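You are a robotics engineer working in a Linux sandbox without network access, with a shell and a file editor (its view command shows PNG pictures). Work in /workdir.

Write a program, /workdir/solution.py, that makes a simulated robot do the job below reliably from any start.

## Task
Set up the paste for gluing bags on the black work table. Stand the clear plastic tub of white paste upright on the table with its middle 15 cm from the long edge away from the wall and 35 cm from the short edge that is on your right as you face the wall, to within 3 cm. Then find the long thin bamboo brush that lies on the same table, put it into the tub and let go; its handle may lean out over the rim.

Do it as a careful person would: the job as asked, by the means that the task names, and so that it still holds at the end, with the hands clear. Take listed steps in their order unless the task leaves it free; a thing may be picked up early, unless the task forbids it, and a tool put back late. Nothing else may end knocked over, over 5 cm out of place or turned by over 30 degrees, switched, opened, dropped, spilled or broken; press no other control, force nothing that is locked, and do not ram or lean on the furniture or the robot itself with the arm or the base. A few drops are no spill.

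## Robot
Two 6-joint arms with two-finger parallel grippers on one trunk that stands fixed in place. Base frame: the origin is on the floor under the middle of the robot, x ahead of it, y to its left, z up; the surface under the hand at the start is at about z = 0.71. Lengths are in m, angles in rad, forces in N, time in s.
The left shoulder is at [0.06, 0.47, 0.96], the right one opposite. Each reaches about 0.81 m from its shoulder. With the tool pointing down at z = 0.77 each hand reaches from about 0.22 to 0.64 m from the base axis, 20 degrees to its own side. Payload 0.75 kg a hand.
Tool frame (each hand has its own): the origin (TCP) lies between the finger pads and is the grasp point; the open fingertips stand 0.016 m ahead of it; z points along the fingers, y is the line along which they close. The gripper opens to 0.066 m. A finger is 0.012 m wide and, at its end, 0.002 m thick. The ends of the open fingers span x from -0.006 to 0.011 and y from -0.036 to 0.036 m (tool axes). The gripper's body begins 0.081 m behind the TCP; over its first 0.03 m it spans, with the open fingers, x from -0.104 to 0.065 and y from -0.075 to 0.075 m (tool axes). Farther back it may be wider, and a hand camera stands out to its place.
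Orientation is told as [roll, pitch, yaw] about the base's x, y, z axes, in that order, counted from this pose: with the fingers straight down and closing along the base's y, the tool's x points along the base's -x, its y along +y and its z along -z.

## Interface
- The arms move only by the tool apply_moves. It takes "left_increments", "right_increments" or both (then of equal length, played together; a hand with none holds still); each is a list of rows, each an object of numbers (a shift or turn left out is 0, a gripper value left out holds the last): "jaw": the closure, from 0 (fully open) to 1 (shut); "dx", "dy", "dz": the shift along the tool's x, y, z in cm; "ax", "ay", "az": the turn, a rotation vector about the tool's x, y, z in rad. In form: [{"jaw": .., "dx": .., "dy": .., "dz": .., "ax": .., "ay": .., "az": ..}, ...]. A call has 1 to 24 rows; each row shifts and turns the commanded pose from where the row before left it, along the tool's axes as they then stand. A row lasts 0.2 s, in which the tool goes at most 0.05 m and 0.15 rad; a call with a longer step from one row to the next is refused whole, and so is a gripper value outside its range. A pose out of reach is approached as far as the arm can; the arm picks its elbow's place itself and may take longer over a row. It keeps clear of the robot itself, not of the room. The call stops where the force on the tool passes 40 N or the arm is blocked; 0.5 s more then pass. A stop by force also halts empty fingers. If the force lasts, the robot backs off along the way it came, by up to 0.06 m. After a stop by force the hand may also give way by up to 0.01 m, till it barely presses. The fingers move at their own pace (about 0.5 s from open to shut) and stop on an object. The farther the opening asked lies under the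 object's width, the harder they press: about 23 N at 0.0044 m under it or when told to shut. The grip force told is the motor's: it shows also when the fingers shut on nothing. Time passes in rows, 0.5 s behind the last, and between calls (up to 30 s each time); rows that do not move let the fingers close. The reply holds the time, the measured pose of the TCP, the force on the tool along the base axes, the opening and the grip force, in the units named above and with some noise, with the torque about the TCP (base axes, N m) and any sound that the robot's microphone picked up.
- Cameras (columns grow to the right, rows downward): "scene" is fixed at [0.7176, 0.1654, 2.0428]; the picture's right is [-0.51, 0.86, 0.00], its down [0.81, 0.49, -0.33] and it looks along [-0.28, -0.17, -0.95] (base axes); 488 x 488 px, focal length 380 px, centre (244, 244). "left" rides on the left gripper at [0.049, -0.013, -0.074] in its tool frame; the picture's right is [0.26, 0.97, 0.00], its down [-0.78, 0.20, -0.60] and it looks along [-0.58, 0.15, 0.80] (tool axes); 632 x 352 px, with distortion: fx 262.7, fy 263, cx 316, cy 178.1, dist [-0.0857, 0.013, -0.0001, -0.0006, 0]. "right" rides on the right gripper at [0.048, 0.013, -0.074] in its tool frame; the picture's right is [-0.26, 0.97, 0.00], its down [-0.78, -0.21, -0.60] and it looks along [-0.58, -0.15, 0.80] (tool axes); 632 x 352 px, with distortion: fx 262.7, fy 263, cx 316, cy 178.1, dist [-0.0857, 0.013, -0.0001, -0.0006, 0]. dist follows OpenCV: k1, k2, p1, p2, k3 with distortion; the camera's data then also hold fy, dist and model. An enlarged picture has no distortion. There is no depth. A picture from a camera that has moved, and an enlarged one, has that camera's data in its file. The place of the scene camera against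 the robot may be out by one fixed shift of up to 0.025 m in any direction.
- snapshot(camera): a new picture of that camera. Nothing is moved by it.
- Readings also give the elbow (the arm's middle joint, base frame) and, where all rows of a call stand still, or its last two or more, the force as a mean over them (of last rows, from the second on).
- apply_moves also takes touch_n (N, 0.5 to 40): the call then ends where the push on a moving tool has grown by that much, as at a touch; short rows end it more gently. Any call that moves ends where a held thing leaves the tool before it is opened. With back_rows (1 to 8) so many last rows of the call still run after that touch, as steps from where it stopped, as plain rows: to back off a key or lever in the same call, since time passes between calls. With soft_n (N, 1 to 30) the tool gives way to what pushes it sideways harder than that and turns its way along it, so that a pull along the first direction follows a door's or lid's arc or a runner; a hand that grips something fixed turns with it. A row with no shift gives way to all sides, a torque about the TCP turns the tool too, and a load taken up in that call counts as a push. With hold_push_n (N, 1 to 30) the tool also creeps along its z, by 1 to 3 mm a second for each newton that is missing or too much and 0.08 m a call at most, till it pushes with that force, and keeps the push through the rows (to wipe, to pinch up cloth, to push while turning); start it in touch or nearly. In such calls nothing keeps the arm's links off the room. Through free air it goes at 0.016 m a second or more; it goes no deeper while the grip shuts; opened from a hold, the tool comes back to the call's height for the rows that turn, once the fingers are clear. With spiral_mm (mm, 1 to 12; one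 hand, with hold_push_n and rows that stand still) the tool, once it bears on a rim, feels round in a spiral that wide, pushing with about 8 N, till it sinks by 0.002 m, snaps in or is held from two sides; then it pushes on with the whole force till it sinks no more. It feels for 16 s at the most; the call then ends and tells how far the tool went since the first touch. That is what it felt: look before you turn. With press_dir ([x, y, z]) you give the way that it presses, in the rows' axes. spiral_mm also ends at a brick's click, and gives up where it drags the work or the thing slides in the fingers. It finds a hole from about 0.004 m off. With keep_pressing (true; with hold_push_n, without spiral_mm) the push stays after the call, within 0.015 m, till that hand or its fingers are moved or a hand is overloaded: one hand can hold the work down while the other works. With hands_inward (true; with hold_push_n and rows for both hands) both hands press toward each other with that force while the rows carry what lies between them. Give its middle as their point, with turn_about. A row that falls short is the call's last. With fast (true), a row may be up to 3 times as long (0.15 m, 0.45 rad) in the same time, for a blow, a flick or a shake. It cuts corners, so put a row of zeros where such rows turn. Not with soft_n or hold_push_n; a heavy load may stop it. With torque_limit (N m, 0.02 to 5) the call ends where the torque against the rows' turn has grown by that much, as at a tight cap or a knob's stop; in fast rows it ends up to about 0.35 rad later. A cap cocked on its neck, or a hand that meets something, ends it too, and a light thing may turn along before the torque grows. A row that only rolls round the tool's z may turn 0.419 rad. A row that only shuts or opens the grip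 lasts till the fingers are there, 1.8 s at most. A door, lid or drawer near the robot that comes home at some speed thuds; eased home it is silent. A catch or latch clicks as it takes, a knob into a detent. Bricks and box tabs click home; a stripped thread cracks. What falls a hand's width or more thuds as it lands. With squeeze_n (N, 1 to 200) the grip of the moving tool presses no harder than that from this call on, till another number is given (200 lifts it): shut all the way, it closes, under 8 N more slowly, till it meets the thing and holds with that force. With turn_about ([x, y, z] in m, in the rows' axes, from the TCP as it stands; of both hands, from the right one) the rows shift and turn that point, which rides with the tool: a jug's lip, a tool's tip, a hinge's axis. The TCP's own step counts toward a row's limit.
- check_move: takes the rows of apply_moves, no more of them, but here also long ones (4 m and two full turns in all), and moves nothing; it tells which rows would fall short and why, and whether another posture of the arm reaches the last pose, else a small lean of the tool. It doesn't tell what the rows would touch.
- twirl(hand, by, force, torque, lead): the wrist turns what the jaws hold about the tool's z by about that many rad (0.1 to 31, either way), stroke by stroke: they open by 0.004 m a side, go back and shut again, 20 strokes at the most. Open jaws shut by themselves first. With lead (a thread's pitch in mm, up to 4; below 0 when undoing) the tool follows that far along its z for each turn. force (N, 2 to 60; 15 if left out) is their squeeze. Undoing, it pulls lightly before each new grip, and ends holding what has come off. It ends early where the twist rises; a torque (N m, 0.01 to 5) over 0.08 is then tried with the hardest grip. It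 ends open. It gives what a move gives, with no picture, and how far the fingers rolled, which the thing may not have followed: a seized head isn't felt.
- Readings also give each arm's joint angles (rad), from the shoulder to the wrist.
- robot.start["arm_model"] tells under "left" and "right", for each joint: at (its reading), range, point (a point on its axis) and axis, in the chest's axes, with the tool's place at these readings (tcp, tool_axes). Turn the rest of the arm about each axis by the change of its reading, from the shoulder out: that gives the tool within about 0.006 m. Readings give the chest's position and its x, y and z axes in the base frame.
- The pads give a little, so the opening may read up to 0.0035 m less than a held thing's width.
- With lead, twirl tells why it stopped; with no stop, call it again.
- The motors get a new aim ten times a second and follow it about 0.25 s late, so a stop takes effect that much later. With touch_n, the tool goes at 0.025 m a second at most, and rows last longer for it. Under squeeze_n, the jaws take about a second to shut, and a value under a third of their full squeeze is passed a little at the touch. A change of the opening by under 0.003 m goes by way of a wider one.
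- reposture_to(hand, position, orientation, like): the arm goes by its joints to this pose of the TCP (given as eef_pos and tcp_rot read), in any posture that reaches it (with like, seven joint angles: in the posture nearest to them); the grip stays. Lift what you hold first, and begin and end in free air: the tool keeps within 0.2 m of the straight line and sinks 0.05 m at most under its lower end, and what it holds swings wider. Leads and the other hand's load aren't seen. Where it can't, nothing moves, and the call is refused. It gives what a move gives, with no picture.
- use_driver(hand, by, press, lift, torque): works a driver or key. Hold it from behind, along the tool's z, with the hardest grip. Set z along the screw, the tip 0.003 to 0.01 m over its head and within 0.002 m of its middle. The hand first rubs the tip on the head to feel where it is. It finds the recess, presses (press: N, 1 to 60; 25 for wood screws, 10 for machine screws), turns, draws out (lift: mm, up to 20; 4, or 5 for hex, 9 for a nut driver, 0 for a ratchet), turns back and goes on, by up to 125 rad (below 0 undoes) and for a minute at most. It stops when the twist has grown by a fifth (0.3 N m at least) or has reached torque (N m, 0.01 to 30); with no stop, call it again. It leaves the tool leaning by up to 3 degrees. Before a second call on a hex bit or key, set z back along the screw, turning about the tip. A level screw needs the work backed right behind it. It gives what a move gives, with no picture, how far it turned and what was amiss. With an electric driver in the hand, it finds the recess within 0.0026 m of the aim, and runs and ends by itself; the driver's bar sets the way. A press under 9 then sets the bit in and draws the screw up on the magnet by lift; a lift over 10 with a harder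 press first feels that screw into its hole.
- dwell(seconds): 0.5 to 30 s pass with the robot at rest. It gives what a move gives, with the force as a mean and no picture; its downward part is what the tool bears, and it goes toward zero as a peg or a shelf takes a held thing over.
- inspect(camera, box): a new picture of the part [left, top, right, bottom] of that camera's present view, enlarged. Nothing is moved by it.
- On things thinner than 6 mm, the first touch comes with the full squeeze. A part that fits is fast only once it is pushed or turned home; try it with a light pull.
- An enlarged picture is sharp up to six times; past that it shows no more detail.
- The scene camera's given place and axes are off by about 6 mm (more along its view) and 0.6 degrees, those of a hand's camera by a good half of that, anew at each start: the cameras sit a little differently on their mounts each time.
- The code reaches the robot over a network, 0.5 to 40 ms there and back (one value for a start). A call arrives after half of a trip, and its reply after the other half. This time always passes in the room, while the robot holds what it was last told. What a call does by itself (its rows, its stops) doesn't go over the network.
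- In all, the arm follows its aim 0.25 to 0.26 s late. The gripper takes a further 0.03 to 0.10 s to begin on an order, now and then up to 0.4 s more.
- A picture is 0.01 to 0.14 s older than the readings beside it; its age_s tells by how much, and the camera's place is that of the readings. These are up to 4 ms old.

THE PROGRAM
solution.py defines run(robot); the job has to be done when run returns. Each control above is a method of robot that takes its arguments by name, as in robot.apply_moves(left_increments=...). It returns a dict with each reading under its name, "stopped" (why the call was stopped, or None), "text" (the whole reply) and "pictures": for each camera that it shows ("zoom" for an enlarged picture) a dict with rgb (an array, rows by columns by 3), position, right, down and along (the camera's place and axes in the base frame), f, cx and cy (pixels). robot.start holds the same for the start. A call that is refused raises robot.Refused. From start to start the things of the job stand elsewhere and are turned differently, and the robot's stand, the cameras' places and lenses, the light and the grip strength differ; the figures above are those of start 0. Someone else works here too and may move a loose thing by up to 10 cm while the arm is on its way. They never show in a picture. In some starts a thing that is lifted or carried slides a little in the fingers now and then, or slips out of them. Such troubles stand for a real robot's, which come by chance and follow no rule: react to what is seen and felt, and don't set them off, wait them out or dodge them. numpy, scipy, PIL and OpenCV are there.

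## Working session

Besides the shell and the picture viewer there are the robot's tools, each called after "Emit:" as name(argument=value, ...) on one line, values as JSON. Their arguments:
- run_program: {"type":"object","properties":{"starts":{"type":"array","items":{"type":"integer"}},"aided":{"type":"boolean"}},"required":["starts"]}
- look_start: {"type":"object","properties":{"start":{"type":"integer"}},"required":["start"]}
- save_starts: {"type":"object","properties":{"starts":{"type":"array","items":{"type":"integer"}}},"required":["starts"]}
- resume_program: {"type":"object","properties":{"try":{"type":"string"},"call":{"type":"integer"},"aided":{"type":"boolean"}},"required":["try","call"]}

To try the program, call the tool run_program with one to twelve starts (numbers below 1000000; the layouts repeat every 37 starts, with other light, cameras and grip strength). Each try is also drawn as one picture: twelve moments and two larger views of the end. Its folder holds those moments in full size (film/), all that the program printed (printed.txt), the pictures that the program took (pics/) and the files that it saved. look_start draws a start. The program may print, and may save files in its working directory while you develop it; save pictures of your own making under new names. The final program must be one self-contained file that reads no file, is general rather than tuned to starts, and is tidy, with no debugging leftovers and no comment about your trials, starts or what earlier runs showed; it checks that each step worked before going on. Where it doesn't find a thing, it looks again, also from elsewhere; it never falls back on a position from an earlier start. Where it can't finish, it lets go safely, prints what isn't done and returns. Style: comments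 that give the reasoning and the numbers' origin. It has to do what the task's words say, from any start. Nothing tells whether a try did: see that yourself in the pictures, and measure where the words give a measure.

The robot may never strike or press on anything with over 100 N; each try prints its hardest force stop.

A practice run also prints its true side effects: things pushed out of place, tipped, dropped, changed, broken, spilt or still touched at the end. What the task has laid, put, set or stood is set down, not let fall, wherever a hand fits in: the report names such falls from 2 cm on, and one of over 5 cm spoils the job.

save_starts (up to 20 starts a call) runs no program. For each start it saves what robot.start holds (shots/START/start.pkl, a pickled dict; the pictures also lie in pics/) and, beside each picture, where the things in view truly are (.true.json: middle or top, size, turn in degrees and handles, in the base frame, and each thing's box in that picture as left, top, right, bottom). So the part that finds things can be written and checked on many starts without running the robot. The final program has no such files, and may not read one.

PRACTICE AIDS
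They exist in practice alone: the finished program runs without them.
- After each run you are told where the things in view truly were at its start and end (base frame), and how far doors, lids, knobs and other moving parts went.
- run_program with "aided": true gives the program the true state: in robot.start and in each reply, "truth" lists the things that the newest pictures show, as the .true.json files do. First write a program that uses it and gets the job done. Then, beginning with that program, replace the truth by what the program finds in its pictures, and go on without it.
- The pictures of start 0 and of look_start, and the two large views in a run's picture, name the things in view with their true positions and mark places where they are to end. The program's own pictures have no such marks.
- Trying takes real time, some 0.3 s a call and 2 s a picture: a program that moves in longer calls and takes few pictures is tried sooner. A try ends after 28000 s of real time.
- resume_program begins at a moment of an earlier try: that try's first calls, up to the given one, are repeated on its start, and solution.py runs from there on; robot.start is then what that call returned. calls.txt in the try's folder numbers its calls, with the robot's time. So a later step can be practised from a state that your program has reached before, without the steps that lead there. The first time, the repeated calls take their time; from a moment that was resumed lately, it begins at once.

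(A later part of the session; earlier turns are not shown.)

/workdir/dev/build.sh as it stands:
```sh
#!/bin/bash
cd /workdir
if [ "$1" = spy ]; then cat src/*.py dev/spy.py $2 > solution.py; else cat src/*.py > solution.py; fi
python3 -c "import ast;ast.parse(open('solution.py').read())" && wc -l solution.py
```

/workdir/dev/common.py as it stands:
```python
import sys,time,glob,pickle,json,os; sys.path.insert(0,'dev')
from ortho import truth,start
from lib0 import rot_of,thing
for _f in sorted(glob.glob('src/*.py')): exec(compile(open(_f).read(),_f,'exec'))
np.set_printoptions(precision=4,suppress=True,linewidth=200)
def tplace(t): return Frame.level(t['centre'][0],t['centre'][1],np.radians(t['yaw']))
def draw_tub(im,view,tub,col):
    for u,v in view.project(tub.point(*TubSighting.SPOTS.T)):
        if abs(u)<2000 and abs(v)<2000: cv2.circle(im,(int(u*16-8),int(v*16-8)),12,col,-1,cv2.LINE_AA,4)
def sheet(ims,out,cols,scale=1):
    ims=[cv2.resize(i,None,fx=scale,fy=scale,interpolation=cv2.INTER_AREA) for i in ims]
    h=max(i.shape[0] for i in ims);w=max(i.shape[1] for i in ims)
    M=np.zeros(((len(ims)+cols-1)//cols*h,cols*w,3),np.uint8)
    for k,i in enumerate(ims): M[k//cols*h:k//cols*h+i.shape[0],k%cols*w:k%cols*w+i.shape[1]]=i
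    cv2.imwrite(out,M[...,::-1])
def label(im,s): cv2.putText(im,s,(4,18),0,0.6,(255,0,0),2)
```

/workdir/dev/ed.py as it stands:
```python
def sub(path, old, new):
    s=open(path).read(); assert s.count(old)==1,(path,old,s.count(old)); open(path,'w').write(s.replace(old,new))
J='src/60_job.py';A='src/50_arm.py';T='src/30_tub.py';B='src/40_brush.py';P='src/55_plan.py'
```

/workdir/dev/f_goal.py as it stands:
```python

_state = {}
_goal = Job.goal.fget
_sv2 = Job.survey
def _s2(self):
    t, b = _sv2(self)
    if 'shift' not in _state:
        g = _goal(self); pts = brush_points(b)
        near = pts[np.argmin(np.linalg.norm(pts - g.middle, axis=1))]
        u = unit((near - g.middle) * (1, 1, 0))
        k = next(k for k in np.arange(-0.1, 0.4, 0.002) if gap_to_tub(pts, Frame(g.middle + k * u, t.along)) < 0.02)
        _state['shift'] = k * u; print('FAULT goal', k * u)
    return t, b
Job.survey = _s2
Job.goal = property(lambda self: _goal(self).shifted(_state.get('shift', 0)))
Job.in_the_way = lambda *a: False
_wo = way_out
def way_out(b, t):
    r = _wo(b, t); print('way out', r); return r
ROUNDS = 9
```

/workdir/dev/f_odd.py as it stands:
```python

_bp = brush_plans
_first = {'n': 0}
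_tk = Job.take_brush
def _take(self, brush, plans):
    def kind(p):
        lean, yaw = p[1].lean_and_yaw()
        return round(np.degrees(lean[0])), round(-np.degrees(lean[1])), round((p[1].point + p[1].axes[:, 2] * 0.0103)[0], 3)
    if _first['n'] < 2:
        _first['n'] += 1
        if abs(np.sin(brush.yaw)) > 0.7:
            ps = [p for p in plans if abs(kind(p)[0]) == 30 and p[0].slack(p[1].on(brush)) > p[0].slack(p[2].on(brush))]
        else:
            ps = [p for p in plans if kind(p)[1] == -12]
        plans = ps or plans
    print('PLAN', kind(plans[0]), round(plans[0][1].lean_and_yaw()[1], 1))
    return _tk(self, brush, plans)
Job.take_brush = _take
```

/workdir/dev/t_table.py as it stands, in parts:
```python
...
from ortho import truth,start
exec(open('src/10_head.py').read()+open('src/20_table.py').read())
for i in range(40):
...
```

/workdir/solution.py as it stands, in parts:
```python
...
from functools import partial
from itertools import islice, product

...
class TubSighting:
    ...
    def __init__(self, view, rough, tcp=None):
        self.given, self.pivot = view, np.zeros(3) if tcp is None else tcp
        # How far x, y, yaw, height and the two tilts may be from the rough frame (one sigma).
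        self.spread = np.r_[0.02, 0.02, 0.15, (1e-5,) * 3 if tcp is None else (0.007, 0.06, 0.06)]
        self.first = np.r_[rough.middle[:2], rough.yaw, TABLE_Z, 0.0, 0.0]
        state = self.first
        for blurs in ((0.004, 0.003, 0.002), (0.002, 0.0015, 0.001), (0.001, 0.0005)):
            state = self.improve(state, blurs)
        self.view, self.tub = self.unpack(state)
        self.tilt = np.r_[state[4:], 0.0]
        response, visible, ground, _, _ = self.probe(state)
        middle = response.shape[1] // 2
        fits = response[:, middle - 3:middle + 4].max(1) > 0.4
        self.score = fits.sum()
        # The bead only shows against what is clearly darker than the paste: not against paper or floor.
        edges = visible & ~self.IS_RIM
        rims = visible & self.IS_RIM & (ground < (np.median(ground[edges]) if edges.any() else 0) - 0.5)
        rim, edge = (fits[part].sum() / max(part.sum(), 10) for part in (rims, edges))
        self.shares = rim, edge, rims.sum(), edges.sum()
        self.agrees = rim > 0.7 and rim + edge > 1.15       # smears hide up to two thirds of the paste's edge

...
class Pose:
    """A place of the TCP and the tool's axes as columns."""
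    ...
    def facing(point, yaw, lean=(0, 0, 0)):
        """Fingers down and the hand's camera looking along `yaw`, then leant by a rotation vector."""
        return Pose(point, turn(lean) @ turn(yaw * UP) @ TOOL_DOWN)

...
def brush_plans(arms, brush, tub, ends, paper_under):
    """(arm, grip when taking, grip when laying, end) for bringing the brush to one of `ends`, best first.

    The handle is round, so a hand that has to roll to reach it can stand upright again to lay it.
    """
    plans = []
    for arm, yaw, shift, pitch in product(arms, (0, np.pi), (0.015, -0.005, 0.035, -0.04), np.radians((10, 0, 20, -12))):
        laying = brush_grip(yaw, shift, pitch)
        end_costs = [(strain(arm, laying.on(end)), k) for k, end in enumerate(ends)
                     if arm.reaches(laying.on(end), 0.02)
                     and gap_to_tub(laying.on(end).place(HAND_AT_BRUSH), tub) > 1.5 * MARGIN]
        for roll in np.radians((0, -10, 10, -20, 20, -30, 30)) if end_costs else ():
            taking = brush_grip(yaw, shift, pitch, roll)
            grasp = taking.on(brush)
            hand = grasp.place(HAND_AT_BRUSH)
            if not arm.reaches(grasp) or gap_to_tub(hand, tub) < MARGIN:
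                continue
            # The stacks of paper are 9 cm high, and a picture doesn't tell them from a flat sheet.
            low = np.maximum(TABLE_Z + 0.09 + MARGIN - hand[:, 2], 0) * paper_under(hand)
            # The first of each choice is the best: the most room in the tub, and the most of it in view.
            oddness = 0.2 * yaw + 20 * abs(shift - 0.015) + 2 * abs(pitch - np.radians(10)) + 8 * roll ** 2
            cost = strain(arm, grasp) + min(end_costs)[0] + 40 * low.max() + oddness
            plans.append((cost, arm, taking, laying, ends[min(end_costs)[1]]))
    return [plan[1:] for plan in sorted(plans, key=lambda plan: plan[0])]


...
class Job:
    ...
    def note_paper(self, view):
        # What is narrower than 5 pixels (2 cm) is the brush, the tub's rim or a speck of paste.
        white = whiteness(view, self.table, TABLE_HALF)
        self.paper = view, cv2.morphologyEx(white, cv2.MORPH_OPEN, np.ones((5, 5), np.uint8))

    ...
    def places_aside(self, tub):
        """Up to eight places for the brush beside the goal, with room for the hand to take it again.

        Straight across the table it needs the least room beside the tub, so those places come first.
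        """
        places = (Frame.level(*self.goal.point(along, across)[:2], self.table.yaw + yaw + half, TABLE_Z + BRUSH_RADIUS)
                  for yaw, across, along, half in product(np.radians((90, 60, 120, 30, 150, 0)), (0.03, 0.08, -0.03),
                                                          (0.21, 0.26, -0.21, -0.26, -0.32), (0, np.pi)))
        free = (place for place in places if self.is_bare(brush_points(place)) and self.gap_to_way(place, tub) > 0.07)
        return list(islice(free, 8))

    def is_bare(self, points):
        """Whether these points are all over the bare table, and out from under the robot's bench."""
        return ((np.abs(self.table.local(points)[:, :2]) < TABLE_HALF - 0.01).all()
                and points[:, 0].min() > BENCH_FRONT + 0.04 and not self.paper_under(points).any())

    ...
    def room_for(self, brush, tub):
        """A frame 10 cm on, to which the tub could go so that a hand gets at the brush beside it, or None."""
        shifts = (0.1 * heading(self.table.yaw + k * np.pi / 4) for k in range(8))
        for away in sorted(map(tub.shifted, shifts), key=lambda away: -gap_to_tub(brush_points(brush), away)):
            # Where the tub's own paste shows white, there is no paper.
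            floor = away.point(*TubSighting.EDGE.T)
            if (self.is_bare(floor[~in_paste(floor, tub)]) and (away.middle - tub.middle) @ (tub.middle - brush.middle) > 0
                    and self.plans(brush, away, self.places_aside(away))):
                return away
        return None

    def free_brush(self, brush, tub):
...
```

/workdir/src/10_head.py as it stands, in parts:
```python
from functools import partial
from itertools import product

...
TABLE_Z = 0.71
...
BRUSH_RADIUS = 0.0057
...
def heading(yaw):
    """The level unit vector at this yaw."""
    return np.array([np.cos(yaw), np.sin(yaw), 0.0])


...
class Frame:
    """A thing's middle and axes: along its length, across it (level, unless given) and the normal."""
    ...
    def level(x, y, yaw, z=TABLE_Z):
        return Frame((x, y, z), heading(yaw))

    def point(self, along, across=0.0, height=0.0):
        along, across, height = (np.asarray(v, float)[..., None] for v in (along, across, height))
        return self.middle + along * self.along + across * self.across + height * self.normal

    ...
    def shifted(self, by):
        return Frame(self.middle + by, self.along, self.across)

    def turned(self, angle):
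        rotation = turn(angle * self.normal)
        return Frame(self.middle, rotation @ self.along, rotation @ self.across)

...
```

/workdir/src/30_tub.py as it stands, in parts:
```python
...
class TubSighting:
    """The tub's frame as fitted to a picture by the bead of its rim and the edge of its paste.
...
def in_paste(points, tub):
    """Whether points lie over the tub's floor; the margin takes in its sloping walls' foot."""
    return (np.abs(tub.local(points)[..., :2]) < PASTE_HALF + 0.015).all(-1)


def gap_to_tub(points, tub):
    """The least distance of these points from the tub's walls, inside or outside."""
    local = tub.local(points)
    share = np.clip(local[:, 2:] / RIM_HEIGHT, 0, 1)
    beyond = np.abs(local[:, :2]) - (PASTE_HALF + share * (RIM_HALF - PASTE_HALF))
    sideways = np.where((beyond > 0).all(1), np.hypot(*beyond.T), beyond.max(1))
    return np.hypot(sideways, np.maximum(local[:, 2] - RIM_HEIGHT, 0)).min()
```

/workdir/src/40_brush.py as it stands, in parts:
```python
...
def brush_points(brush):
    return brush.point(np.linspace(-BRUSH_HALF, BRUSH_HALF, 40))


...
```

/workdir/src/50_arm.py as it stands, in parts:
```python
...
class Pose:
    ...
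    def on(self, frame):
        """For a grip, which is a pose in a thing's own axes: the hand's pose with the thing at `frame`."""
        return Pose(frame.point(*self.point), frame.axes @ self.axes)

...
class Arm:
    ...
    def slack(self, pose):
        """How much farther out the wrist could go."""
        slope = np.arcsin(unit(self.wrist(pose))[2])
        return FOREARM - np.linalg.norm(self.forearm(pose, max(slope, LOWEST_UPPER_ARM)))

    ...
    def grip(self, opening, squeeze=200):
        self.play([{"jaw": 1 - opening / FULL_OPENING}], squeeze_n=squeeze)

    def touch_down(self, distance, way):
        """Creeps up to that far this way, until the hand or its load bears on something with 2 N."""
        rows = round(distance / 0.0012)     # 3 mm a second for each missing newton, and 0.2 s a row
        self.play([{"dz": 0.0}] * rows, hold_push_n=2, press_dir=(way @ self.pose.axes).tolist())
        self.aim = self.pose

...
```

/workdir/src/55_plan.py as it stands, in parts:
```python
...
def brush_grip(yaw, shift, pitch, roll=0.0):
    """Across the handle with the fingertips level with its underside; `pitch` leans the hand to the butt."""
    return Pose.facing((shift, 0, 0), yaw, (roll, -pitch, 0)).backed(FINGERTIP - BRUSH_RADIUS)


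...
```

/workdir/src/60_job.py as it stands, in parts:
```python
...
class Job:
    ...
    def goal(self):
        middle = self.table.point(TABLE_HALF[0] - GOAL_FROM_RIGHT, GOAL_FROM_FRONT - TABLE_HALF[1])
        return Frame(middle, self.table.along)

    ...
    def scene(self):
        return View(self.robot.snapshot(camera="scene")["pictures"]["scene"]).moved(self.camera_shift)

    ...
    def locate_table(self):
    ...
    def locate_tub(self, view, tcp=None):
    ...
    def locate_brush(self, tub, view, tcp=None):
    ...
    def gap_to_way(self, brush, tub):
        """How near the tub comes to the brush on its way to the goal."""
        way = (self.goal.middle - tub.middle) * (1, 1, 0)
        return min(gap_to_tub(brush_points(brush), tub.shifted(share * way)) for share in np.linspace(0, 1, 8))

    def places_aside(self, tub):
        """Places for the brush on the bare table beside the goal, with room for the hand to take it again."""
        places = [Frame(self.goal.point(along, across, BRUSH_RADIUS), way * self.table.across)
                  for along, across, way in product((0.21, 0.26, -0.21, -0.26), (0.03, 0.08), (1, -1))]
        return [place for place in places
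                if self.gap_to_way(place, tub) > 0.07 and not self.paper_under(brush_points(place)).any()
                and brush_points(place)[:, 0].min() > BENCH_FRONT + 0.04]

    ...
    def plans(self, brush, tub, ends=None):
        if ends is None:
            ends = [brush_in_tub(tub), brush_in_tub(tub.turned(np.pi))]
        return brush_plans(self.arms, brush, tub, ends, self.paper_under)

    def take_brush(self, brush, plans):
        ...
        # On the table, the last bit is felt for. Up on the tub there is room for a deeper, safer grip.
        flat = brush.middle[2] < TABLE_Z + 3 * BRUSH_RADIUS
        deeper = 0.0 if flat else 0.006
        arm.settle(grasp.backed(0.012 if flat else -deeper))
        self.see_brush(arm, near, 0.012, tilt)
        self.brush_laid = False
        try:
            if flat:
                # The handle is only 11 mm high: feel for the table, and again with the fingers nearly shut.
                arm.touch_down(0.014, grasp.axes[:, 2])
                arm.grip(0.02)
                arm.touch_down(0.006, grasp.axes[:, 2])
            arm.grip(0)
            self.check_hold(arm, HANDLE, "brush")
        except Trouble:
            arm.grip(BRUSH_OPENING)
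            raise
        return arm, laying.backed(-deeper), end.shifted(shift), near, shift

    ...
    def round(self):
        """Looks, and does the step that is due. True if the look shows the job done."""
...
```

```bash
cd /workdir; for s in 3 6 11 30; do echo == $s; grep -n -A22 "PLAN (-30" runs/016_start$s/trace.txt | cut -c1-190 | sed -n 1,24p; done
```

```text
== 3
37:PLAN (-30, 20, np.float64(0.015)) -0.0
38-#32 check every row is in reach
39-#33 apply t=45.6 r [0.5924, -0.3339, 0.8293] o=0.0659 F=[-23.6, -6.0, -0.6]
40-#34 snaps right
41-    see_brush [-3.  4.  0.] yaw 1.2 tilt [-0.8 -0.3] at [ 0.5553 -0.2372  0.7157]
42-#35 apply t=48.0 r [0.5265, -0.2528, 0.7542] o=0.0339 F=[-11.8, -5.4, 7.2]
43-#36 snaps right
44-    see_brush [-8.  2.  0.] yaw -0.5 tilt [-0.8 -0.3] at [ 0.5566 -0.2453  0.7157]
45-#37 apply t=49.2 r [0.5396, -0.2368, 0.7361] o=0.0339 F=[-14.2, -5.2, 9.6]
46-#38 apply t=49.9 r [0.5426, -0.2355, 0.7365] o=0.0343 F=[-16.4, -7.5, 11.7]
47-#39 apply t=50.6 r [0.5434, -0.2352, 0.7365] o=0.0343 F=[-8.3, -6.9, 12.1]
48-#40 apply t=51.3 r [0.5437, -0.235, 0.7362] o=0.0339 F=[-6.1, -7.4, 13.2]
49-#41 snaps right
50-    see_brush [ 0. -1.  0.] yaw 0.2 tilt [-0.8 -0.3] at [ 0.5543 -0.2377  0.7157]
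51-#42 apply t=54.3 r [0.5436, -0.235, 0.7362] o=0.0339 F=[0.0, -4.6, 9.2] push
52-#43 apply t=55.2 r [0.5413, -0.2331, 0.733] o=0.0199 F=[0.0, -0.9, 4.4]
53-#44 apply t=56.7 r [0.5415, -0.233, 0.7326] o=0.0199 F=[-14.2, -6.3, 13.8] push
54-#45 apply t=57.6 r [0.5417, -0.2323, 0.7308] o=0.0 F=[-1.4, -1.4, 2.8]
55-#46 apply t=59.4 r [0.5457, -0.2313, 0.7362] o=0.0331 F=[0.7, 0.8, 2.1] | B [0.562, -0.229, 0.715] y109 t0 z0.709
56-Looking again: the brush isn't in the right hand.
57-#47 apply t=61.7 r [0.5179, -0.2606, 0.8566] o=0.0339 F=[-3.5, 0.4, -8.8]
58-#48 apply t=66.1 r [0.1218, -0.2196, 1.0097] o=0.0659 F=[0.6, -1.1, -9.6]
59-#49 snaps scene
--
== 6
33:PLAN (-30, 20, np.float64(0.015)) -0.0
34-#28 check every row is in reach
35-#29 apply t=42.8 r [0.5901, -0.3244, 0.8357] o=0.0659 F=[-24.6, -6.3, 0.1]
36-#30 snaps right
37-    see_brush [ 5. -4.  0.] yaw 2.0 tilt [0.8 0.3] at [ 0.5629 -0.2175  0.7157]
38-#31 apply t=45.3 r [0.5363, -0.2284, 0.7631] o=0.0339 F=[-13.0, -5.8, 8.5]
39-#32 snaps right
40-    see_brush [-0.  1.  0.] yaw 1.5 tilt [0.8 0.3] at [ 0.5618 -0.2179  0.7157]
41-#33 apply t=46.5 r [0.5477, -0.215, 0.7378] o=0.0339 F=[-9.2, -4.2, 7.8]
42-#34 apply t=47.2 r [0.5484, -0.2151, 0.734] o=0.0339 F=[-13.3, -5.8, 7.5]
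43-#35 snaps right
44-    see_brush [10. -1.  0.] yaw 0.1 tilt [0.8 0.3] at [ 0.559  -0.2088  0.7157]
45-#36 apply t=50.2 r [0.5505, -0.214, 0.733] o=0.0342 F=[-14.6, -6.2, 11.1] push
46-#37 apply t=51.1 r [0.5502, -0.214, 0.7306] o=0.0202 F=[-13.9, -5.3, 6.6]
47-#38 apply t=52.6 r [0.5533, -0.2127, 0.7297] o=0.0203 F=[-12.3, -6.3, 9.8] push
48-#39 apply t=53.5 r [0.5537, -0.2116, 0.7304] o=0.007 F=[-7.8, -4.3, 9.1] | B [0.567, -0.214, 0.715] y108 t1 z0.709
49-#40 apply t=54.7 r [0.549, -0.2124, 0.7419] o=0.0 F=[-11.4, -4.0, 7.3] STOP stopped in row 4 (right hand): the held thing left the tool; the commanded pose is now the measured one [stoppe
50-Looking again: the right arm stopped: stopped in row 4 (right hand): the held thing left the tool; the commanded pose is now the measured one.
51-#41 apply t=56.8 r [0.5257, -0.2416, 0.8593] o=0.0 F=[-3.9, -0.4, -8.8]
52-#42 apply t=61.1 r [0.1224, -0.22, 1.0066] o=0.0659 F=[1.4, -0.8, -9.1]
53-#43 snaps scene
54-#44 inspe
55-#45 inspe
--
== 11
33:PLAN (-30, 20, np.float64(0.015)) -0.0
34-#28 check every row is in reach
35-#29 apply t=44.0 r [0.6129, -0.4139, 0.8346] o=0.066 F=[-23.3, -3.0, -0.1]
36-#30 snaps right
37-    see_brush [0. 8. 0.] yaw -2.4 tilt [1.8 0.1] at [ 0.6045 -0.3084  0.7157]
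38-#31 apply t=46.5 r [0.5742, -0.3077, 0.7622] o=0.0341 F=[-9.9, -3.7, 8.6]
39-#32 snaps right
40-    see_brush [0. 9. 0.] yaw -0.8 tilt [1.8 0.1] at [ 0.5954 -0.3082  0.7157]
41-#33 apply t=47.7 r [0.5837, -0.3003, 0.737] o=0.0341 F=[-10.0, -3.3, 9.3]
42-#34 apply t=48.5 r [0.585, -0.2987, 0.7347] o=0.0341 F=[-10.0, -1.5, 9.2]
43-#35 snaps right
44-    see_brush [14. -1.  0.] yaw -1.4 tilt [1.8 0.1] at [ 0.5963 -0.2943  0.7157]
45-#36 apply t=51.4 r [0.5872, -0.298, 0.7344] o=0.0343 F=[-10.9, -2.8, 11.2] push
46-#37 apply t=52.3 r [0.5866, -0.2986, 0.732] o=0.0203 F=[-11.3, -3.9, 8.7]
47-#38 apply t=53.9 r [0.5884, -0.298, 0.7305] o=0.0203 F=[-11.8, -4.4, 11.9] push
48-#39 apply t=54.8 r [0.5924, -0.2978, 0.7337] o=0.0 F=[-5.1, -1.3, 10.1] | B [0.604, -0.303, 0.715] y91 t2 z0.709
49-#40 apply t=56.5 r [0.5932, -0.297, 0.7343] o=0.0338 F=[2.2, 1.1, -0.1] | B [0.604, -0.303, 0.715] y92 t0 z0.709
50-Looking again: the brush isn't in the right hand.
51-#41 apply t=58.9 r [0.5577, -0.3152, 0.858] o=0.0341 F=[-0.9, 0.4, -9.0]
52-#42 apply t=62.6 r [0.1229, -0.2204, 1.0089] o=0.066 F=[-0.5, -3.0, -7.9]
53-#43 snaps scene
54-#44 inspe
55-#45 inspe
--
== 30
35:PLAN (-30, 0, np.float64(0.015)) 0.0
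36-#30 check every row is in reach
37-#31 apply t=44.9 r [0.5967, -0.4363, 0.8283] o=0.0659 F=[-22.6, -1.6, 0.8]
38-#32 snaps right
39-    see_brush [ 4. 12.  0.] yaw 1.8 tilt [-0. -0.] at [ 0.585  -0.324   0.7157]
40-#33 apply t=47.3 r [0.5508, -0.3126, 0.7582] o=0.0338 F=[-11.3, -4.1, 7.1]
41-#34 snaps right
42-    see_brush [-17.  -5.   0.] yaw 0.6 tilt [-0. -0.] at [ 0.5908 -0.3408  0.7157]
43-#35 apply t=48.5 r [0.5756, -0.3091, 0.7366] o=0.0338 F=[-12.2, -4.5, 6.9]
44-#36 snaps right
45-    see_brush [-16.  -2.   0.] yaw -0.3 tilt [-0. -0.] at [ 0.5923 -0.3402  0.7157]
46-#37 apply t=51.4 r [0.5805, -0.3087, 0.7316] o=0.0338 F=[-10.0, -4.1, 8.1] push
47-#38 apply t=52.3 r [0.5812, -0.3094, 0.7306] o=0.02 F=[-8.5, -3.3, 7.6]
48-#39 apply t=53.8 r [0.582, -0.309, 0.7279] o=0.02 F=[-13.3, -5.3, 9.5] push
49-#40 apply t=54.7 r [0.5824, -0.3083, 0.7273] o=0.0 F=[-9.4, -3.7, 8.0]
50-#41 apply t=56.5 r [0.5851, -0.3081, 0.7315] o=0.0331 F=[2.9, 0.4, 1.8] | B [0.597, -0.323, 0.715] y91 t0 z0.709
51-Looking again: the brush isn't in the right hand.
52-#42 apply t=58.8 r [0.5509, -0.3126, 0.8581] o=0.034 F=[-2.7, -1.1, -9.3]
53-#43 apply t=62.5 r [0.1238, -0.2254, 1.0093] o=0.0661 F=[0.4, 0.7, -8.4]
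54-#44 snaps scene
55-#45 inspe
56-#46 inspe
57-    survey tub [ 0.4354 -0.152   0.71  ] 88 off [5. 4.] brush (array([ 0.5865, -0.3246,  0.7157]), 91, 0)
58:PLAN (-30, 0, np.float64(0.015)) 0.0
```

```bash
cd /workdir; cat > /tmp/e.py <<'EOF'
exec(open('dev/ed.py').read())
sub(J,'''                # The handle is only 11 mm high: feel for the table, and again with the fingers nearly shut.
                arm.touch_down(0.014, grasp.axes[:, 2])
                arm.grip(0.02)
                arm.touch_down(0.006, grasp.axes[:, 2])
''','''                # The handle is only 11 mm high: feel for the table, and again with the fingers nearly shut.
                # In a hand that is rolled far, the lower finger leaves the table with each bit of closing.
                arm.touch_down(0.014, grasp.axes[:, 2])
                for opening in (0.02,) if abs(grasp.axes[2, 1]) < 0.25 else (0.02, 0.013):
                    arm.grip(opening)
                    arm.touch_down(0.006, grasp.axes[:, 2])
''')
EOF
python3 /tmp/e.py; dev/build.sh spy dev/f_odd.py
```

```text
1408 solution.py
```

Emit:
run_program(starts=[3,6,11,17,26,30], aided=true)

```text
start 3: the program ran to its end; ended at 132 s after 97 calls; force stops 0; side effects: none; picture: runs/017_start3/film.png
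truly, at the start (base frame, m): clear paste tub middle [0.327, 0.095, 0.745], turned -90.0 degrees; black work table top [0.61, 0.15, 0.71], turned -90.0 degrees; bamboo paste brush middle [0.556, -0.231, 0.715], turned 111.0 degrees; yellow card former middle [0.598, 0.142, 0.711], turned 0.0 degrees; unfinished paper bag middle [0.598, 0.015, 0.712], its own corners [[0.594, -0.05, 0.716], [0.602, -0.05, 0.716], [0.703, 0.15, 0.711], [0.493, 0.15, 0.711]], 85% lying open
truly, at the end (base frame, m): clear paste tub middle [0.396, -0.097, 0.745], turned -91.0 degrees; black work table top [0.61, 0.15, 0.71], turned -90.0 degrees; bamboo paste brush middle [0.388, -0.147, 0.767], turned 88.0 degrees
#0 start | T [0.327, 0.095, 0.745] y-90 t0 z0.71 | B [0.556, -0.231, 0.715] y111 t0 z0.709
PLAN (-30, 20, np.float64(0.015)) -0.0
Looking again: the brush isn't in the right hand.
PLAN (-30, 20, np.float64(0.015)) -0.0
Looking again: the brush isn't in the right hand.
PLAN (-10, 10, np.float64(0.015)) -0.0
Done: the tub stands 7 mm from its place, with the brush in it.

start 6: the program ran to its end; ended at 78 s after 58 calls; force stops 0; side effects: none; picture: runs/017_start6/film.png
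truly, at the start (base frame, m): clear paste tub middle [0.338, 0.23, 0.745], turned -90.0 degrees; black work table top [0.609, 0.15, 0.71], turned -90.0 degrees; bamboo paste brush middle [0.564, -0.216, 0.715], turned 109.0 degrees; yellow card former middle [0.598, 0.143, 0.711], turned 0.0 degrees; unfinished paper bag middle [0.598, 0.015, 0.712], its own corners [[0.594, -0.05, 0.716], [0.602, -0.05, 0.716], [0.703, 0.15, 0.711], [0.493, 0.15, 0.711]], 85% lying open
truly, at the end (base frame, m): clear paste tub middle [0.389, -0.096, 0.745], turned -92.0 degrees; black work table top [0.609, 0.15, 0.71], turned -90.0 degrees; bamboo paste brush middle [0.383, -0.145, 0.767], turned 86.0 degrees
#0 start | T [0.338, 0.23, 0.745] y-90 t0 z0.71 | B [0.564, -0.216, 0.715] y109 t0 z0.709
PLAN (-30, 20, np.float64(0.015)) -0.0
Done: the tub stands 4 mm from its place, with the brush in it.

start 11: the program ran to its end; ended at 115 s after 84 calls; force stops 0; side effects: none; picture: runs/017_start11/film.png
truly, at the start (base frame, m): clear paste tub middle [0.352, 0.197, 0.745], turned -90.0 degrees; black work table top [0.61, 0.15, 0.71], turned -90.0 degrees; bamboo paste brush middle [0.603, -0.303, 0.715], turned 91.0 degrees; yellow card former middle [0.598, 0.142, 0.711], turned 0.0 degrees; unfinished paper bag middle [0.598, 0.015, 0.712], its own corners [[0.594, -0.05, 0.716], [0.602, -0.05, 0.716], [0.703, 0.15, 0.711], [0.493, 0.15, 0.711]], 85% lying open
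truly, at the end (base frame, m): clear paste tub middle [0.39, -0.103, 0.745], turned -92.0 degrees; black work table top [0.61, 0.15, 0.71], turned -90.0 degrees; bamboo paste brush middle [0.378, -0.153, 0.766], turned 87.0 degrees
#0 start | T [0.352, 0.197, 0.745] y-90 t0 z0.71 | B [0.603, -0.303, 0.715] y91 t0 z0.709
PLAN (-30, 20, np.float64(0.015)) -0.0
Looking again: the brush isn't where it was.
PLAN (-30, 0, np.float64(0.035)) 0.0
Looking again: the right arm stopped: stopped in row 9 (right hand): the held thing left the tool; the command
PLAN (0, 10, np.float64(0.015)) 0.0
Done: the tub stands 4 mm from its place, with the brush in it.

start 17: the program ran to its end; ended at 77 s after 58 calls; force stops 0; side effects: none; picture: runs/017_start17/film.png
truly, at the start (base frame, m): clear paste tub middle [0.376, 0.117, 0.745], turned -90.0 degrees; black work table top [0.609, 0.15, 0.71], turned -90.0 degrees; bamboo paste brush middle [0.574, -0.266, 0.715], turned 113.0 degrees; unfinished paper bag middle [0.598, 0.015, 0.712], its own corners [[0.594, -0.05, 0.716], [0.602, -0.05, 0.716], [0.703, 0.15, 0.711], [0.493, 0.15, 0.711]], 85% lying open; yellow card former middle [0.598, 0.143, 0.711], turned 0.0 degrees
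truly, at the end (base frame, m): clear paste tub middle [0.39, -0.106, 0.745], turned -89.0 degrees; black work table top [0.609, 0.15, 0.71], turned -90.0 degrees; bamboo paste brush middle [0.382, -0.156, 0.767], turned 89.0 degrees
#0 start | T [0.376, 0.117, 0.745] y-90 t0 z0.71 | B [0.574, -0.266, 0.715] y113 t0 z0.709
PLAN (-30, 10, np.float64(0.015)) -0.0
Done: the tub stands 9 mm from its place, with the brush in it.

start 26: the program ran to its end; ended at 80 s after 60 calls; force stops 0; side effects: none; picture: runs/017_start26/film.png
truly, at the start (base frame, m): clear paste tub middle [0.358, 0.095, 0.745], turned -90.0 degrees; black work table top [0.61, 0.15, 0.71], turned -90.0 degrees; bamboo paste brush middle [0.592, -0.257, 0.716], turned 94.0 degrees; unfinished paper bag middle [0.598, 0.015, 0.712], its own corners [[0.594, -0.05, 0.716], [0.602, -0.05, 0.716], [0.703, 0.15, 0.711], [0.493, 0.15, 0.711]], 85% lying open
truly, at the end (base frame, m): clear paste tub middle [0.39, -0.104, 0.745], turned -90.0 degrees; black work table top [0.61, 0.15, 0.71], turned -90.0 degrees; bamboo paste brush middle [0.385, -0.154, 0.767], turned 87.0 degrees
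#0 start | T [0.358, 0.095, 0.745] y-90 t0 z0.71 | B [0.592, -0.257, 0.716] y94 t6 z0.709
PLAN (-30, 0, np.float64(0.015)) 0.0
Done: the tub stands 4 mm from its place, with the brush in it.

start 30: the program ran to its end; ended at 128 s after 94 calls; force stops 0; side effects: none; picture: runs/017_start30/film.png
truly, at the start (base frame, m): clear paste tub middle [0.382, 0.055, 0.745], turned -90.0 degrees; black work table top [0.66, 0.1, 0.71], turned -90.0 degrees; bamboo paste brush middle [0.595, -0.323, 0.715], turned 91.0 degrees; yellow card former middle [0.648, 0.093, 0.711], turned 0.0 degrees; unfinished paper bag middle [0.648, -0.035, 0.712], its own corners [[0.644, -0.1, 0.716], [0.652, -0.1, 0.716], [0.753, 0.1, 0.711], [0.543, 0.1, 0.711]], 85% lying open
truly, at the end (base frame, m): clear paste tub middle [0.447, -0.156, 0.745], turned -91.0 degrees; black work table top [0.66, 0.1, 0.71], turned -90.0 degrees; bamboo paste brush middle [0.435, -0.205, 0.766], turned 88.0 degrees
#0 start | T [0.382, 0.055, 0.745] y-90 t0 z0.71 | B [0.595, -0.323, 0.715] y91 t0 z0.709
PLAN (-30, 0, np.float64(0.015)) 0.0
Looking again: the brush isn't in the right hand.
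PLAN (-30, 0, np.float64(0.015)) 0.0
Looking again: the brush isn't in the right hand.
PLAN (-10, 10, np.float64(0.015)) -0.0
Done: the tub stands 8 mm from its place, with the brush in it.
```

```bash
cd /workdir; cat > /tmp/e.py <<'EOF'
exec(open('dev/ed.py').read())
sub(P,'np.radians((0, -10, 10, -20, 20, -30, 30))','np.radians((0, -10, 10, -20, 20, -25, 25, -30, 30))')
EOF
python3 /tmp/e.py; python3 - <<'EOF'
s=open('/workdir/dev/f_goal.py').read()
s=s.replace("Job.in_the_way = lambda *a: False","_iw = Job.in_the_way\nJob.in_the_way = lambda self, *a: _iw(self, *a) if self.tub_moves else False")
s=s.replace("< 0.02)","< 0.012)")
open('/workdir/dev/f_goal.py','w').write(s)
EOF
dev/build.sh spy dev/f_goal.py
```

```text
1411 solution.py
```

Emit:
run_program(starts=[47,45,46,39,29,25], aided=true)

```text
start 47: the program ran to its end; ended at 87 s after 66 calls; force stops 0; side effects: none; picture: runs/018_start47/film.png
truly, at the start (base frame, m): clear paste tub middle [0.583, 0.2, 0.745], turned -135.0 degrees; black work table top [0.749, -0.042, 0.71], turned -135.0 degrees; bamboo paste brush middle [0.311, -0.195, 0.715], turned 134.0 degrees; unfinished paper bag middle [0.645, -0.129, 0.712], its own corners [[0.597, -0.172, 0.716], [0.602, -0.178, 0.716], [0.815, -0.108, 0.711], [0.666, 0.041, 0.711]], 85% lying open
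truly, at the end (base frame, m): clear paste tub middle [0.368, -0.114, 0.745], turned -135.0 degrees; black work table top [0.749, -0.042, 0.71], turned -135.0 degrees; bamboo paste brush middle [0.31, -0.196, 0.715], turned 134.0 degrees
#0 start | T [0.583, 0.2, 0.745] y-135 t0 z0.71 | B [0.311, -0.195, 0.715] y134 t0 z0.709
FAULT goal [-0.0587 -0.0572  0.    ]
Looking again: no hand can reach the brush.
Looking again: no hand can reach the brush.
Looking again: no hand can reach the brush.
Looking again: no hand can reach the brush.
Looking again: no hand can reach the brush.
Looking again: no hand can reach the brush.
Looking again: no hand can reach the brush.
Not done: the brush isn't laid in the tub.

start 45: the program ran to its end; ended at 172 s after 122 calls; force stops 0; side effects: none; picture: runs/018_start45/film.png
truly, at the start (base frame, m): clear paste tub middle [0.318, 0.103, 0.745], turned -90.0 degrees; black work table top [0.609, 0.15, 0.71], turned -90.0 degrees; bamboo paste brush middle [0.425, -0.262, 0.715], turned 174.0 degrees; yellow card former middle [0.598, 0.143, 0.711], turned 0.0 degrees; unfinished paper bag middle [0.598, 0.015, 0.712], its own corners [[0.594, -0.05, 0.716], [0.602, -0.05, 0.716], [0.703, 0.15, 0.711], [0.493, 0.15, 0.711]], 85% lying open
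truly, at the end (base frame, m): clear paste tub middle [0.391, -0.164, 0.745], turned -95.0 degrees; black work table top [0.609, 0.15, 0.71], turned -90.0 degrees; bamboo paste brush middle [0.383, -0.213, 0.766], turned 85.0 degrees
#0 start | T [0.318, 0.103, 0.745] y-90 t0 z0.71 | B [0.425, -0.262, 0.715] y174 t0 z0.709
FAULT goal [-0.0055 -0.0658  0.    ]
way out [0. 0. 0.]
way out [0. 0. 0.]
Done: the tub stands 6 mm from its place, with the brush in it.

start 46: the program ran to its end; ended at 125 s after 93 calls; force stops 0; side effects: none; picture: runs/018_start46/film.png
truly, at the start (base frame, m): clear paste tub middle [0.401, 0.092, 0.745], turned -90.0 degrees; black work table top [0.66, 0.1, 0.71], turned -90.0 degrees; bamboo paste brush middle [0.518, -0.3, 0.715], turned -171.0 degrees
truly, at the end (base frame, m): clear paste tub middle [0.46, -0.224, 0.745], turned -94.0 degrees; black work table top [0.66, 0.1, 0.71], turned -90.0 degrees; bamboo paste brush middle [0.456, -0.273, 0.767], turned 85.0 degrees
#0 start | T [0.401, 0.092, 0.745] y-90 t0 z0.71 | B [0.518, -0.3, 0.715] y-171 t0 z0.709
FAULT goal [ 0.0086 -0.0654  0.    ]
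way out [-0.   -0.06  0.  ]
Looking again: the brush isn't where it was.
way out [0. 0. 0.]
Done: the tub stands 11 mm from its place, with the brush in it.

start 39: the program ran to its end; ended at 198 s after 132 calls; force stops 0; side effects: none; picture: runs/018_start39/film.png
truly, at the start (base frame, m): clear paste tub middle [0.364, 0.035, 0.745], turned -90.0 degrees; black work table top [0.61, 0.15, 0.71], turned -90.0 degrees; bamboo paste brush middle [0.456, -0.3, 0.715], turned -172.0 degrees; unfinished paper bag middle [0.598, 0.015, 0.712], its own corners [[0.594, -0.05, 0.716], [0.602, -0.05, 0.716], [0.703, 0.15, 0.711], [0.493, 0.15, 0.711]], 85% lying open; yellow card former middle [0.598, 0.142, 0.711], turned 0.0 degrees; paper bag middle [0.772, -0.248, 0.79], its own corners [[0.705, -0.236, 0.792], [0.704, -0.244, 0.792], [0.891, -0.369, 0.79], [0.916, -0.16, 0.789]], 81% lying open; paper bag middle [0.808, -0.278, 0.793], its own corners [[0.741, -0.268, 0.794], [0.743, -0.26, 0.794], [0.96, -0.203, 0.792], [0.916, -0.409, 0.788]], 80% lying open; paper bag middle [0.817, -0.255, 0.769], turned 81.0 degrees; paper bag middle [0.815, -0.265, 0.763], turned 83.0 degrees; paper bag middle [0.828, -0.257, 0.786], turned 83.0 degrees
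truly, at the end (base frame, m): clear paste tub middle [0.41, -0.207, 0.745], turned -93.0 degrees; black work table top [0.61, 0.15, 0.71], turned -90.0 degrees; bamboo paste brush middle [0.411, -0.157, 0.766], turned -92.0 degrees
#0 start | T [0.364, 0.035, 0.745] y-90 t0 z0.71 | B [0.456, -0.3, 0.715] y-172 t0 z0.709
FAULT goal [ 0.0151 -0.113   0.    ]
way out [0. 0. 0.]
way out [0. 0. 0.]
Done: the tub stands 6 mm from its place, with the brush in it.

start 29: the program ran to its end; ended at 156 s after 113 calls; force stops 0; side effects: none; picture: runs/018_start29/film.png
truly, at the start (base frame, m): clear paste tub middle [0.406, 0.283, 0.745], turned -90.0 degrees; black work table top [0.61, 0.15, 0.71], turned -90.0 degrees; bamboo paste brush middle [0.419, -0.301, 0.715], turned -170.0 degrees; yellow card former middle [0.598, 0.142, 0.711], turned 0.0 degrees; unfinished paper bag middle [0.598, 0.015, 0.712], its own corners [[0.594, -0.05, 0.716], [0.602, -0.05, 0.716], [0.703, 0.15, 0.711], [0.493, 0.15, 0.711]], 85% lying open
truly, at the end (base frame, m): clear paste tub middle [0.414, -0.203, 0.745], turned -93.0 degrees; black work table top [0.61, 0.15, 0.71], turned -90.0 degrees; bamboo paste brush middle [0.402, -0.153, 0.766], turned -91.0 degrees
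#0 start | T [0.406, 0.283, 0.745] y-90 t0 z0.71 | B [0.419, -0.301, 0.715] y-170 t0 z0.709
FAULT goal [ 0.0168 -0.1067  0.    ]
way out [0. 0. 0.]
Looking again: the brush isn't where it was.
way out [0. 0. 0.]
Done: the tub stands 8 mm from its place, with the brush in it.

start 25: the program ran to its end; ended at 79 s after 57 calls; force stops 0; side effects: none; picture: runs/018_start25/film.png
truly, at the start (base frame, m): clear paste tub middle [0.357, 0.037, 0.745], turned -90.0 degrees; black work table top [0.61, 0.15, 0.71], turned -90.0 degrees; bamboo paste brush middle [0.538, -0.263, 0.715], turned 83.0 degrees; unfinished paper bag middle [0.598, 0.015, 0.712], its own corners [[0.594, -0.05, 0.716], [0.602, -0.05, 0.716], [0.703, 0.15, 0.711], [0.493, 0.15, 0.711]], 85% lying open; yellow card former middle [0.598, 0.142, 0.711], turned 0.0 degrees
truly, at the end (base frame, m): clear paste tub middle [0.484, -0.131, 0.745], turned -89.0 degrees; black work table top [0.61, 0.15, 0.71], turned -90.0 degrees; bamboo paste brush middle [0.481, -0.181, 0.766], turned 90.0 degrees
#0 start | T [0.357, 0.037, 0.745] y-90 t0 z0.71 | B [0.538, -0.263, 0.715] y83 t0 z0.709
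FAULT goal [ 0.0933 -0.0225  0.    ]
way out [0.04 0.   0.  ]
Done: the tub stands 10 mm from its place, with the brush in it.
```

```bash
cd /workdir; grep -v "^#" runs/018_start47/trace.txt | head -20; grep check runs/018_start47/trace.txt | cut -c1-220 | sort | uniq -c | sort -rn | head; cat > dev/t_dead.py <<'EOF'
exec(open('dev/common.py').read())
class R:
    def __init__(s,L): s.L=L;s.start=L[0][2]
    def snapshot(s,camera): return s.L[s.c][2]
    def inspect(s,camera,box):
        s.k+=1; return s.L[s.c+s.k][2]
L=pickle.load(open('runs/018_start47/log.pkl','rb'));r=R(L);job=Job(r)
C=[c for c,(n,kw,rep) in enumerate(L) if n=='snapshot' and kw['camera']=='scene']
r.c=C[0];r.k=0;job.locate_table()
r.c=C[2]
sh=np.array([0.0234,0.0093,0]);job.camera_shift+=sh;job.table=job.table.shifted(sh)
_g=Job.goal.fget
Job.goal=property(lambda self:_g(self).shifted((-0.0587,-0.0572,0)))
v=job.scene();job.note_paper(v)
tub=job.locate_tub(v);brush=job.locate_brush(tub,v)
print(tub.middle,brush.middle,job.goal.middle,job.table.along)
print('plans',len(job.plans(brush,tub)),len(job.plans(brush,tub,job.places_aside(tub))),job.room_for(brush,tub))
for k in range(8):
    away=tub.shifted(0.1*heading(job.table.yaw+k*np.pi/4));floor=away.point(*TubSighting.EDGE.T)
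    print('  ',away.middle[:2],round(gap_to_tub(brush_points(brush),away),3),job.is_bare(floor[~in_paste(floor,tub)]),len(job.places_aside(away)),len(job.plans(brush,away,job.places_aside(away))))
EOF
python3 dev/t_dead.py
```

```text
    survey tub [0.568  0.1938 0.71  ] -134 off [-303.  -70.] brush (array([ 0.3003, -0.2055,  0.7157]), 135, 0)
FAULT goal [-0.0587 -0.0572  0.    ]
    see_tub [-16.   4.   1.] yaw 2.6 tilt [ 0.6 -1.5] at [0.5815 0.2023 0.7111]
    see_tub [4. 3. 2.] yaw -0.2 tilt [-0.  -2.7] at [0.5815 0.1973 0.7128]
    see_tub [-18.  -0.  -5.] yaw -1.2 tilt [ 1.7 -4. ] at [0.5934 0.2106 0.7078]
    survey tub [ 0.3697 -0.132   0.71  ] -134 off [ 2. 16.] brush (array([ 0.3136, -0.1987,  0.7157]), 135, 0)
    see_tub [2. 2. 1.] yaw 1.1 tilt [3.5 1. ] at [ 0.3693 -0.135   0.711 ]
    see_tub [-1. -1. -0.] yaw 0.1 tilt [4.3 1.6] at [ 0.3694 -0.134   0.7108]
    see_tub [-9.  0. -1.] yaw 0.5 tilt [5.1 0.1] at [ 0.3759 -0.1271  0.7096]
    survey tub [ 0.3685 -0.1171  0.71  ] -135 off [-10.   3.] brush (array([ 0.3129, -0.2014,  0.7157]), 135, 0)
Looking again: no hand can reach the brush.
    survey tub [ 0.3685 -0.1171  0.71  ] -135 off [-10.   3.] brush (array([ 0.3129, -0.2014,  0.7157]), 135, 0)
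Looking again: no hand can reach the brush.
    survey tub [ 0.3685 -0.1172  0.71  ] -135 off [-10.   3.] brush (array([ 0.3129, -0.2014,  0.7157]), 135, 0)
Looking again: no hand can reach the brush.
    survey tub [ 0.3685 -0.1172  0.71  ] -135 off [-10.   3.] brush (array([ 0.3129, -0.2014,  0.7157]), 135, 0)
Looking again: no hand can reach the brush.
    survey tub [ 0.3685 -0.1172  0.71  ] -135 off [-10.   3.] brush (array([ 0.3129, -0.2014,  0.7157]), 135, 0)
Looking again: no hand can reach the brush.
    survey tub [ 0.3685 -0.1172  0.71  ] -135 off [-10.   3.] brush (array([ 0.3129, -0.2014,  0.7157]), 135, 0)
      1 #7 check every row is in reach
      1 #29 check every row is in reach
[ 0.3795 -0.1312  0.71  ] [ 0.3234 -0.1979  0.7157] [ 0.3698 -0.1188  0.71  ] [-0.7035 -0.7107  0.    ]
plans 0 0 None
   [ 0.3091 -0.2023] 0.001 True 8 0
   [ 0.38   -0.2312] 0.002 True 8 0
   [ 0.4505 -0.2016] 0.011 False 8 0
   [ 0.4795 -0.1307] 0.082 False 8 0
   [ 0.4498 -0.0602] 0.111 True 0 0
   [ 0.379  -0.0312] 0.081 True 8 0
   [ 0.3084 -0.0609] 0.01 True 8 0
   [ 0.2795 -0.1318] 0.001 False 8 0
```

```bash
cd /workdir; cat >> dev/t_dead.py <<'EOF'
away=tub.shifted(0.1*heading(job.table.yaw+5*np.pi/4))
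for p in job.places_aside(away): print(p.middle.round(2),round(np.degrees(p.yaw)),[round(a.slack(brush_grip(0,0.015,0).on(p)),2) for a in job.arms])
print('all')
for yaw, across, along in product(np.radians((90, 60, 120, 30, 150, 0)), (0.03, 0.08, -0.03),(0.21, 0.26, -0.21, -0.26, -0.32)):
    p=Frame.level(*job.goal.point(along, across)[:2], job.table.yaw + yaw, TABLE_Z + BRUSH_RADIUS)
    if job.is_bare(brush_points(p)): print(round(np.degrees(yaw)),across,along,p.middle.round(2),round(job.gap_to_way(p,away),3),[round(a.slack(brush_grip(0,0.015,0).on(p)),2) for a in job.arms])
EOF
python3 dev/t_dead.py | tail -n +11
```

```text
[0.57 0.04 0.72] -105 [np.float64(-0.08), np.float64(-0.12)]
[0.57 0.04 0.72] 75 [np.float64(-0.07), np.float64(-0.15)]
[0.62 0.09 0.72] -105 [np.float64(-0.09), np.float64(-0.18)]
[0.62 0.09 0.72] 75 [np.float64(-0.08), np.float64(-0.2)]
[0.57 0.13 0.72] -105 [np.float64(-0.03), np.float64(-0.18)]
[0.57 0.13 0.72] 75 [np.float64(-0.02), np.float64(-0.21)]
[0.65 0.05 0.72] -135 [np.float64(-0.13), np.float64(-0.18)]
[0.65 0.05 0.72] 45 [np.float64(-0.13), np.float64(-0.21)]
all
30 0.03 -0.21 [0.54 0.01 0.72] 0.049 [np.float64(-0.08), np.float64(-0.07)]
30 0.03 -0.26 [0.57 0.04 0.72] 0.079 [np.float64(-0.08), np.float64(-0.12)]
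30 0.03 -0.32 [0.62 0.09 0.72] 0.117 [np.float64(-0.09), np.float64(-0.18)]
30 -0.03 -0.21 [0.5  0.05 0.72] 0.002 [np.float64(-0.02), np.float64(-0.07)]
30 -0.03 -0.26 [0.53 0.09 0.72] 0.033 [np.float64(-0.02), np.float64(-0.12)]
30 -0.03 -0.32 [0.57 0.13 0.72] 0.074 [np.float64(-0.03), np.float64(-0.18)]
150 0.03 -0.21 [0.54 0.01 0.72] 0.0 [np.float64(-0.08), np.float64(-0.1)]
150 0.03 -0.26 [0.57 0.04 0.72] 0.003 [np.float64(-0.08), np.float64(-0.15)]
150 0.03 -0.32 [0.62 0.09 0.72] 0.063 [np.float64(-0.09), np.float64(-0.2)]
150 -0.03 -0.21 [0.5  0.05 0.72] 0.001 [np.float64(-0.02), np.float64(-0.1)]
150 -0.03 -0.26 [0.53 0.09 0.72] 0.003 [np.float64(-0.02), np.float64(-0.15)]
150 -0.03 -0.32 [0.57 0.13 0.72] 0.063 [np.float64(-0.03), np.float64(-0.21)]
0 0.03 -0.21 [0.54 0.01 0.72] 0.001 [np.float64(-0.07), np.float64(-0.07)]
0 0.03 -0.26 [0.57 0.04 0.72] 0.018 [np.float64(-0.07), np.float64(-0.12)]
0 0.03 -0.32 [0.62 0.09 0.72] 0.057 [np.float64(-0.08), np.float64(-0.18)]
0 0.08 -0.21 [ 0.57 -0.03  0.72] 0.03 [np.float64(-0.12), np.float64(-0.07)]
0 0.08 -0.26 [0.61 0.01 0.72] 0.057 [np.float64(-0.12), np.float64(-0.12)]
0 0.08 -0.32 [0.65 0.05 0.72] 0.094 [np.float64(-0.13), np.float64(-0.18)]
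0 -0.03 -0.21 [0.5  0.05 0.72] 0.001 [np.float64(-0.01), np.float64(-0.07)]
0 -0.03 -0.26 [0.53 0.09 0.72] 0.001 [np.float64(-0.01), np.float64(-0.12)]
0 -0.03 -0.32 [0.57 0.13 0.72] 0.046 [np.float64(-0.02), np.float64(-0.18)]
```

```bash
cd /workdir; cat > /tmp/e.py <<'EOF'
exec(open('dev/ed.py').read())
sub(T,"        self.shares = rim, edge, rims.sum(), edges.sum()\n","")
sub(J,'''        places = (Frame.level(*self.goal.point(along, across)[:2], self.table.yaw + yaw + half, TABLE_Z + BRUSH_RADIUS)
                  for yaw, across, along, half in product(np.radians((90, 60, 120, 30, 150, 0)), (0.03, 0.08, -0.03),
                                                          (0.21, 0.26, -0.21, -0.26, -0.32), (0, np.pi)))
        free = (place for place in places if self.is_bare(brush_points(place)) and self.gap_to_way(place, tub) > 0.07)
        return list(islice(free, 8))
''','''        places = []
        for yaw, across, along in product(np.radians((90, 60, 120, 30, 150, 0)), (0.03, 0.08, -0.03),
                                          (0.21, 0.26, -0.21, -0.26)):
            place = Frame(self.goal.point(along, across, BRUSH_RADIUS), heading(self.table.yaw + yaw))
            in_reach = any(arm.slack(Pose.facing(place.middle, 0.0)) > 0.02 for arm in self.arms)
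            if in_reach and self.is_bare(brush_points(place)) and self.gap_to_way(place, tub) > 0.07:
                places += [place, place.turned(np.pi)]
        return places[:8]
''')
sub('src/10_head.py','from itertools import islice, product','from itertools import product')
sub(J,'''            # Where the tub's own paste shows white, there is no paper.
            floor = away.point(*TubSighting.EDGE.T)
            if (self.is_bare(floor[~in_paste(floor, tub)]) and (away.middle - tub.middle) @ (tub.middle - brush.middle) > 0
                    and self.plans(brush, away, self.places_aside(away))):
                return away
''','''            floor = away.point(*TubSighting.EDGE.T)
            floor = floor[~in_paste(floor, tub)]        # the tub's own paste is as white as paper
            leaves = (away.middle - tub.middle) @ (tub.middle - brush.middle) > 0
            if leaves and self.is_bare(floor) and self.plans(brush, away, self.places_aside(away)):
                return away
''')
EOF
python3 /tmp/e.py; python3 dev/t_moved.py; dev/build.sh; awk 'length>120' solution.py; python3 -m pyflakes solution.py 2>&1 | head; grep -n -i "start \|trial\|debug\|run [0-9]" solution.py | head -20
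```

```text
 0 A8/8 ............ ............ 
 1 A8/8 ASIDE248 ............ ............ 
 2 A8/8 ............ ...sX....... 
 3 A8/8 ............ ....sttt.... 
 4 A8/8 ............ ....tt...... 
 5 A8/8 ............ ............ 
 6 A8/8 ............ .....ttt.... 
 7 A8/8 ...tt....... ...ttt...... 
 8 A8/8 ..sXX....... ..tttX...... 
 9 A8/8 ...sa....... ..ttta...... 
10 A8/8 .aa......... .tta.s...... 
11 A8/8 ............ ............ 
12 A8/8 ............ ....s....... 
13 A8/8 ............ ............ 
14 A8/8 ............ ............ 
15 A8/8 ............ ............ 
16 A8/8 ............ ............ 
17 A8/8 ............ .....tt..... 
18 A8/8 ............ .....tt..... 
19 A8/8 ............ ............ 
20 A8/8 ............ ............ 
21 A8/8 ............ ............ 
22 A8/8 ............ ............ 
23 A8/8 ..ttt....... ...ttt...... 
24 A8/8 ............ ............ 
25 A8/8 ............ ....sst..... 
26 A8/8 ............ ............ 
27 A8/8 ............ ..ttta...... 
28 A8/8 ............ ............ 
29 A8/8 ............ ..saa....... 
30 A8/8 ............ ....s.t..... 
31 A8/8 ............ ............ 
32 A8/8 ............ ............ 
33 A8/8 ............ ............ 
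34 A8/8 ............ ...ta....... 
35 A8/8 ............ ............ 
36 A8/8 ............ ...tt....... 
1330 solution.py
    for arm, yaw, shift, pitch in product(arms, (0, np.pi), (0.015, -0.005, 0.035, -0.04), np.radians((10, 0, 20, -12))):
python3.13: No module named pyflakes
394:        # Start from states that keep the outline within about twice the first blur.
401:            trials = random.multivariate_normal(mean, covariance, 1500)
402:            index = np.clip(np.rint(trials @ slopes).astype(int) + soft.shape[1] // 2, 0, soft.shape[1] - 1)
403:            score = soft[np.arange(len(soft)), index] @ weights - 0.8 * ((trials - prior) ** 2).sum(1)
404:            best = trials[np.argsort(score)[-60:]]
733:        rows, start = [], self.aim
745:                start = pose
1083:        start = arm.pose
```

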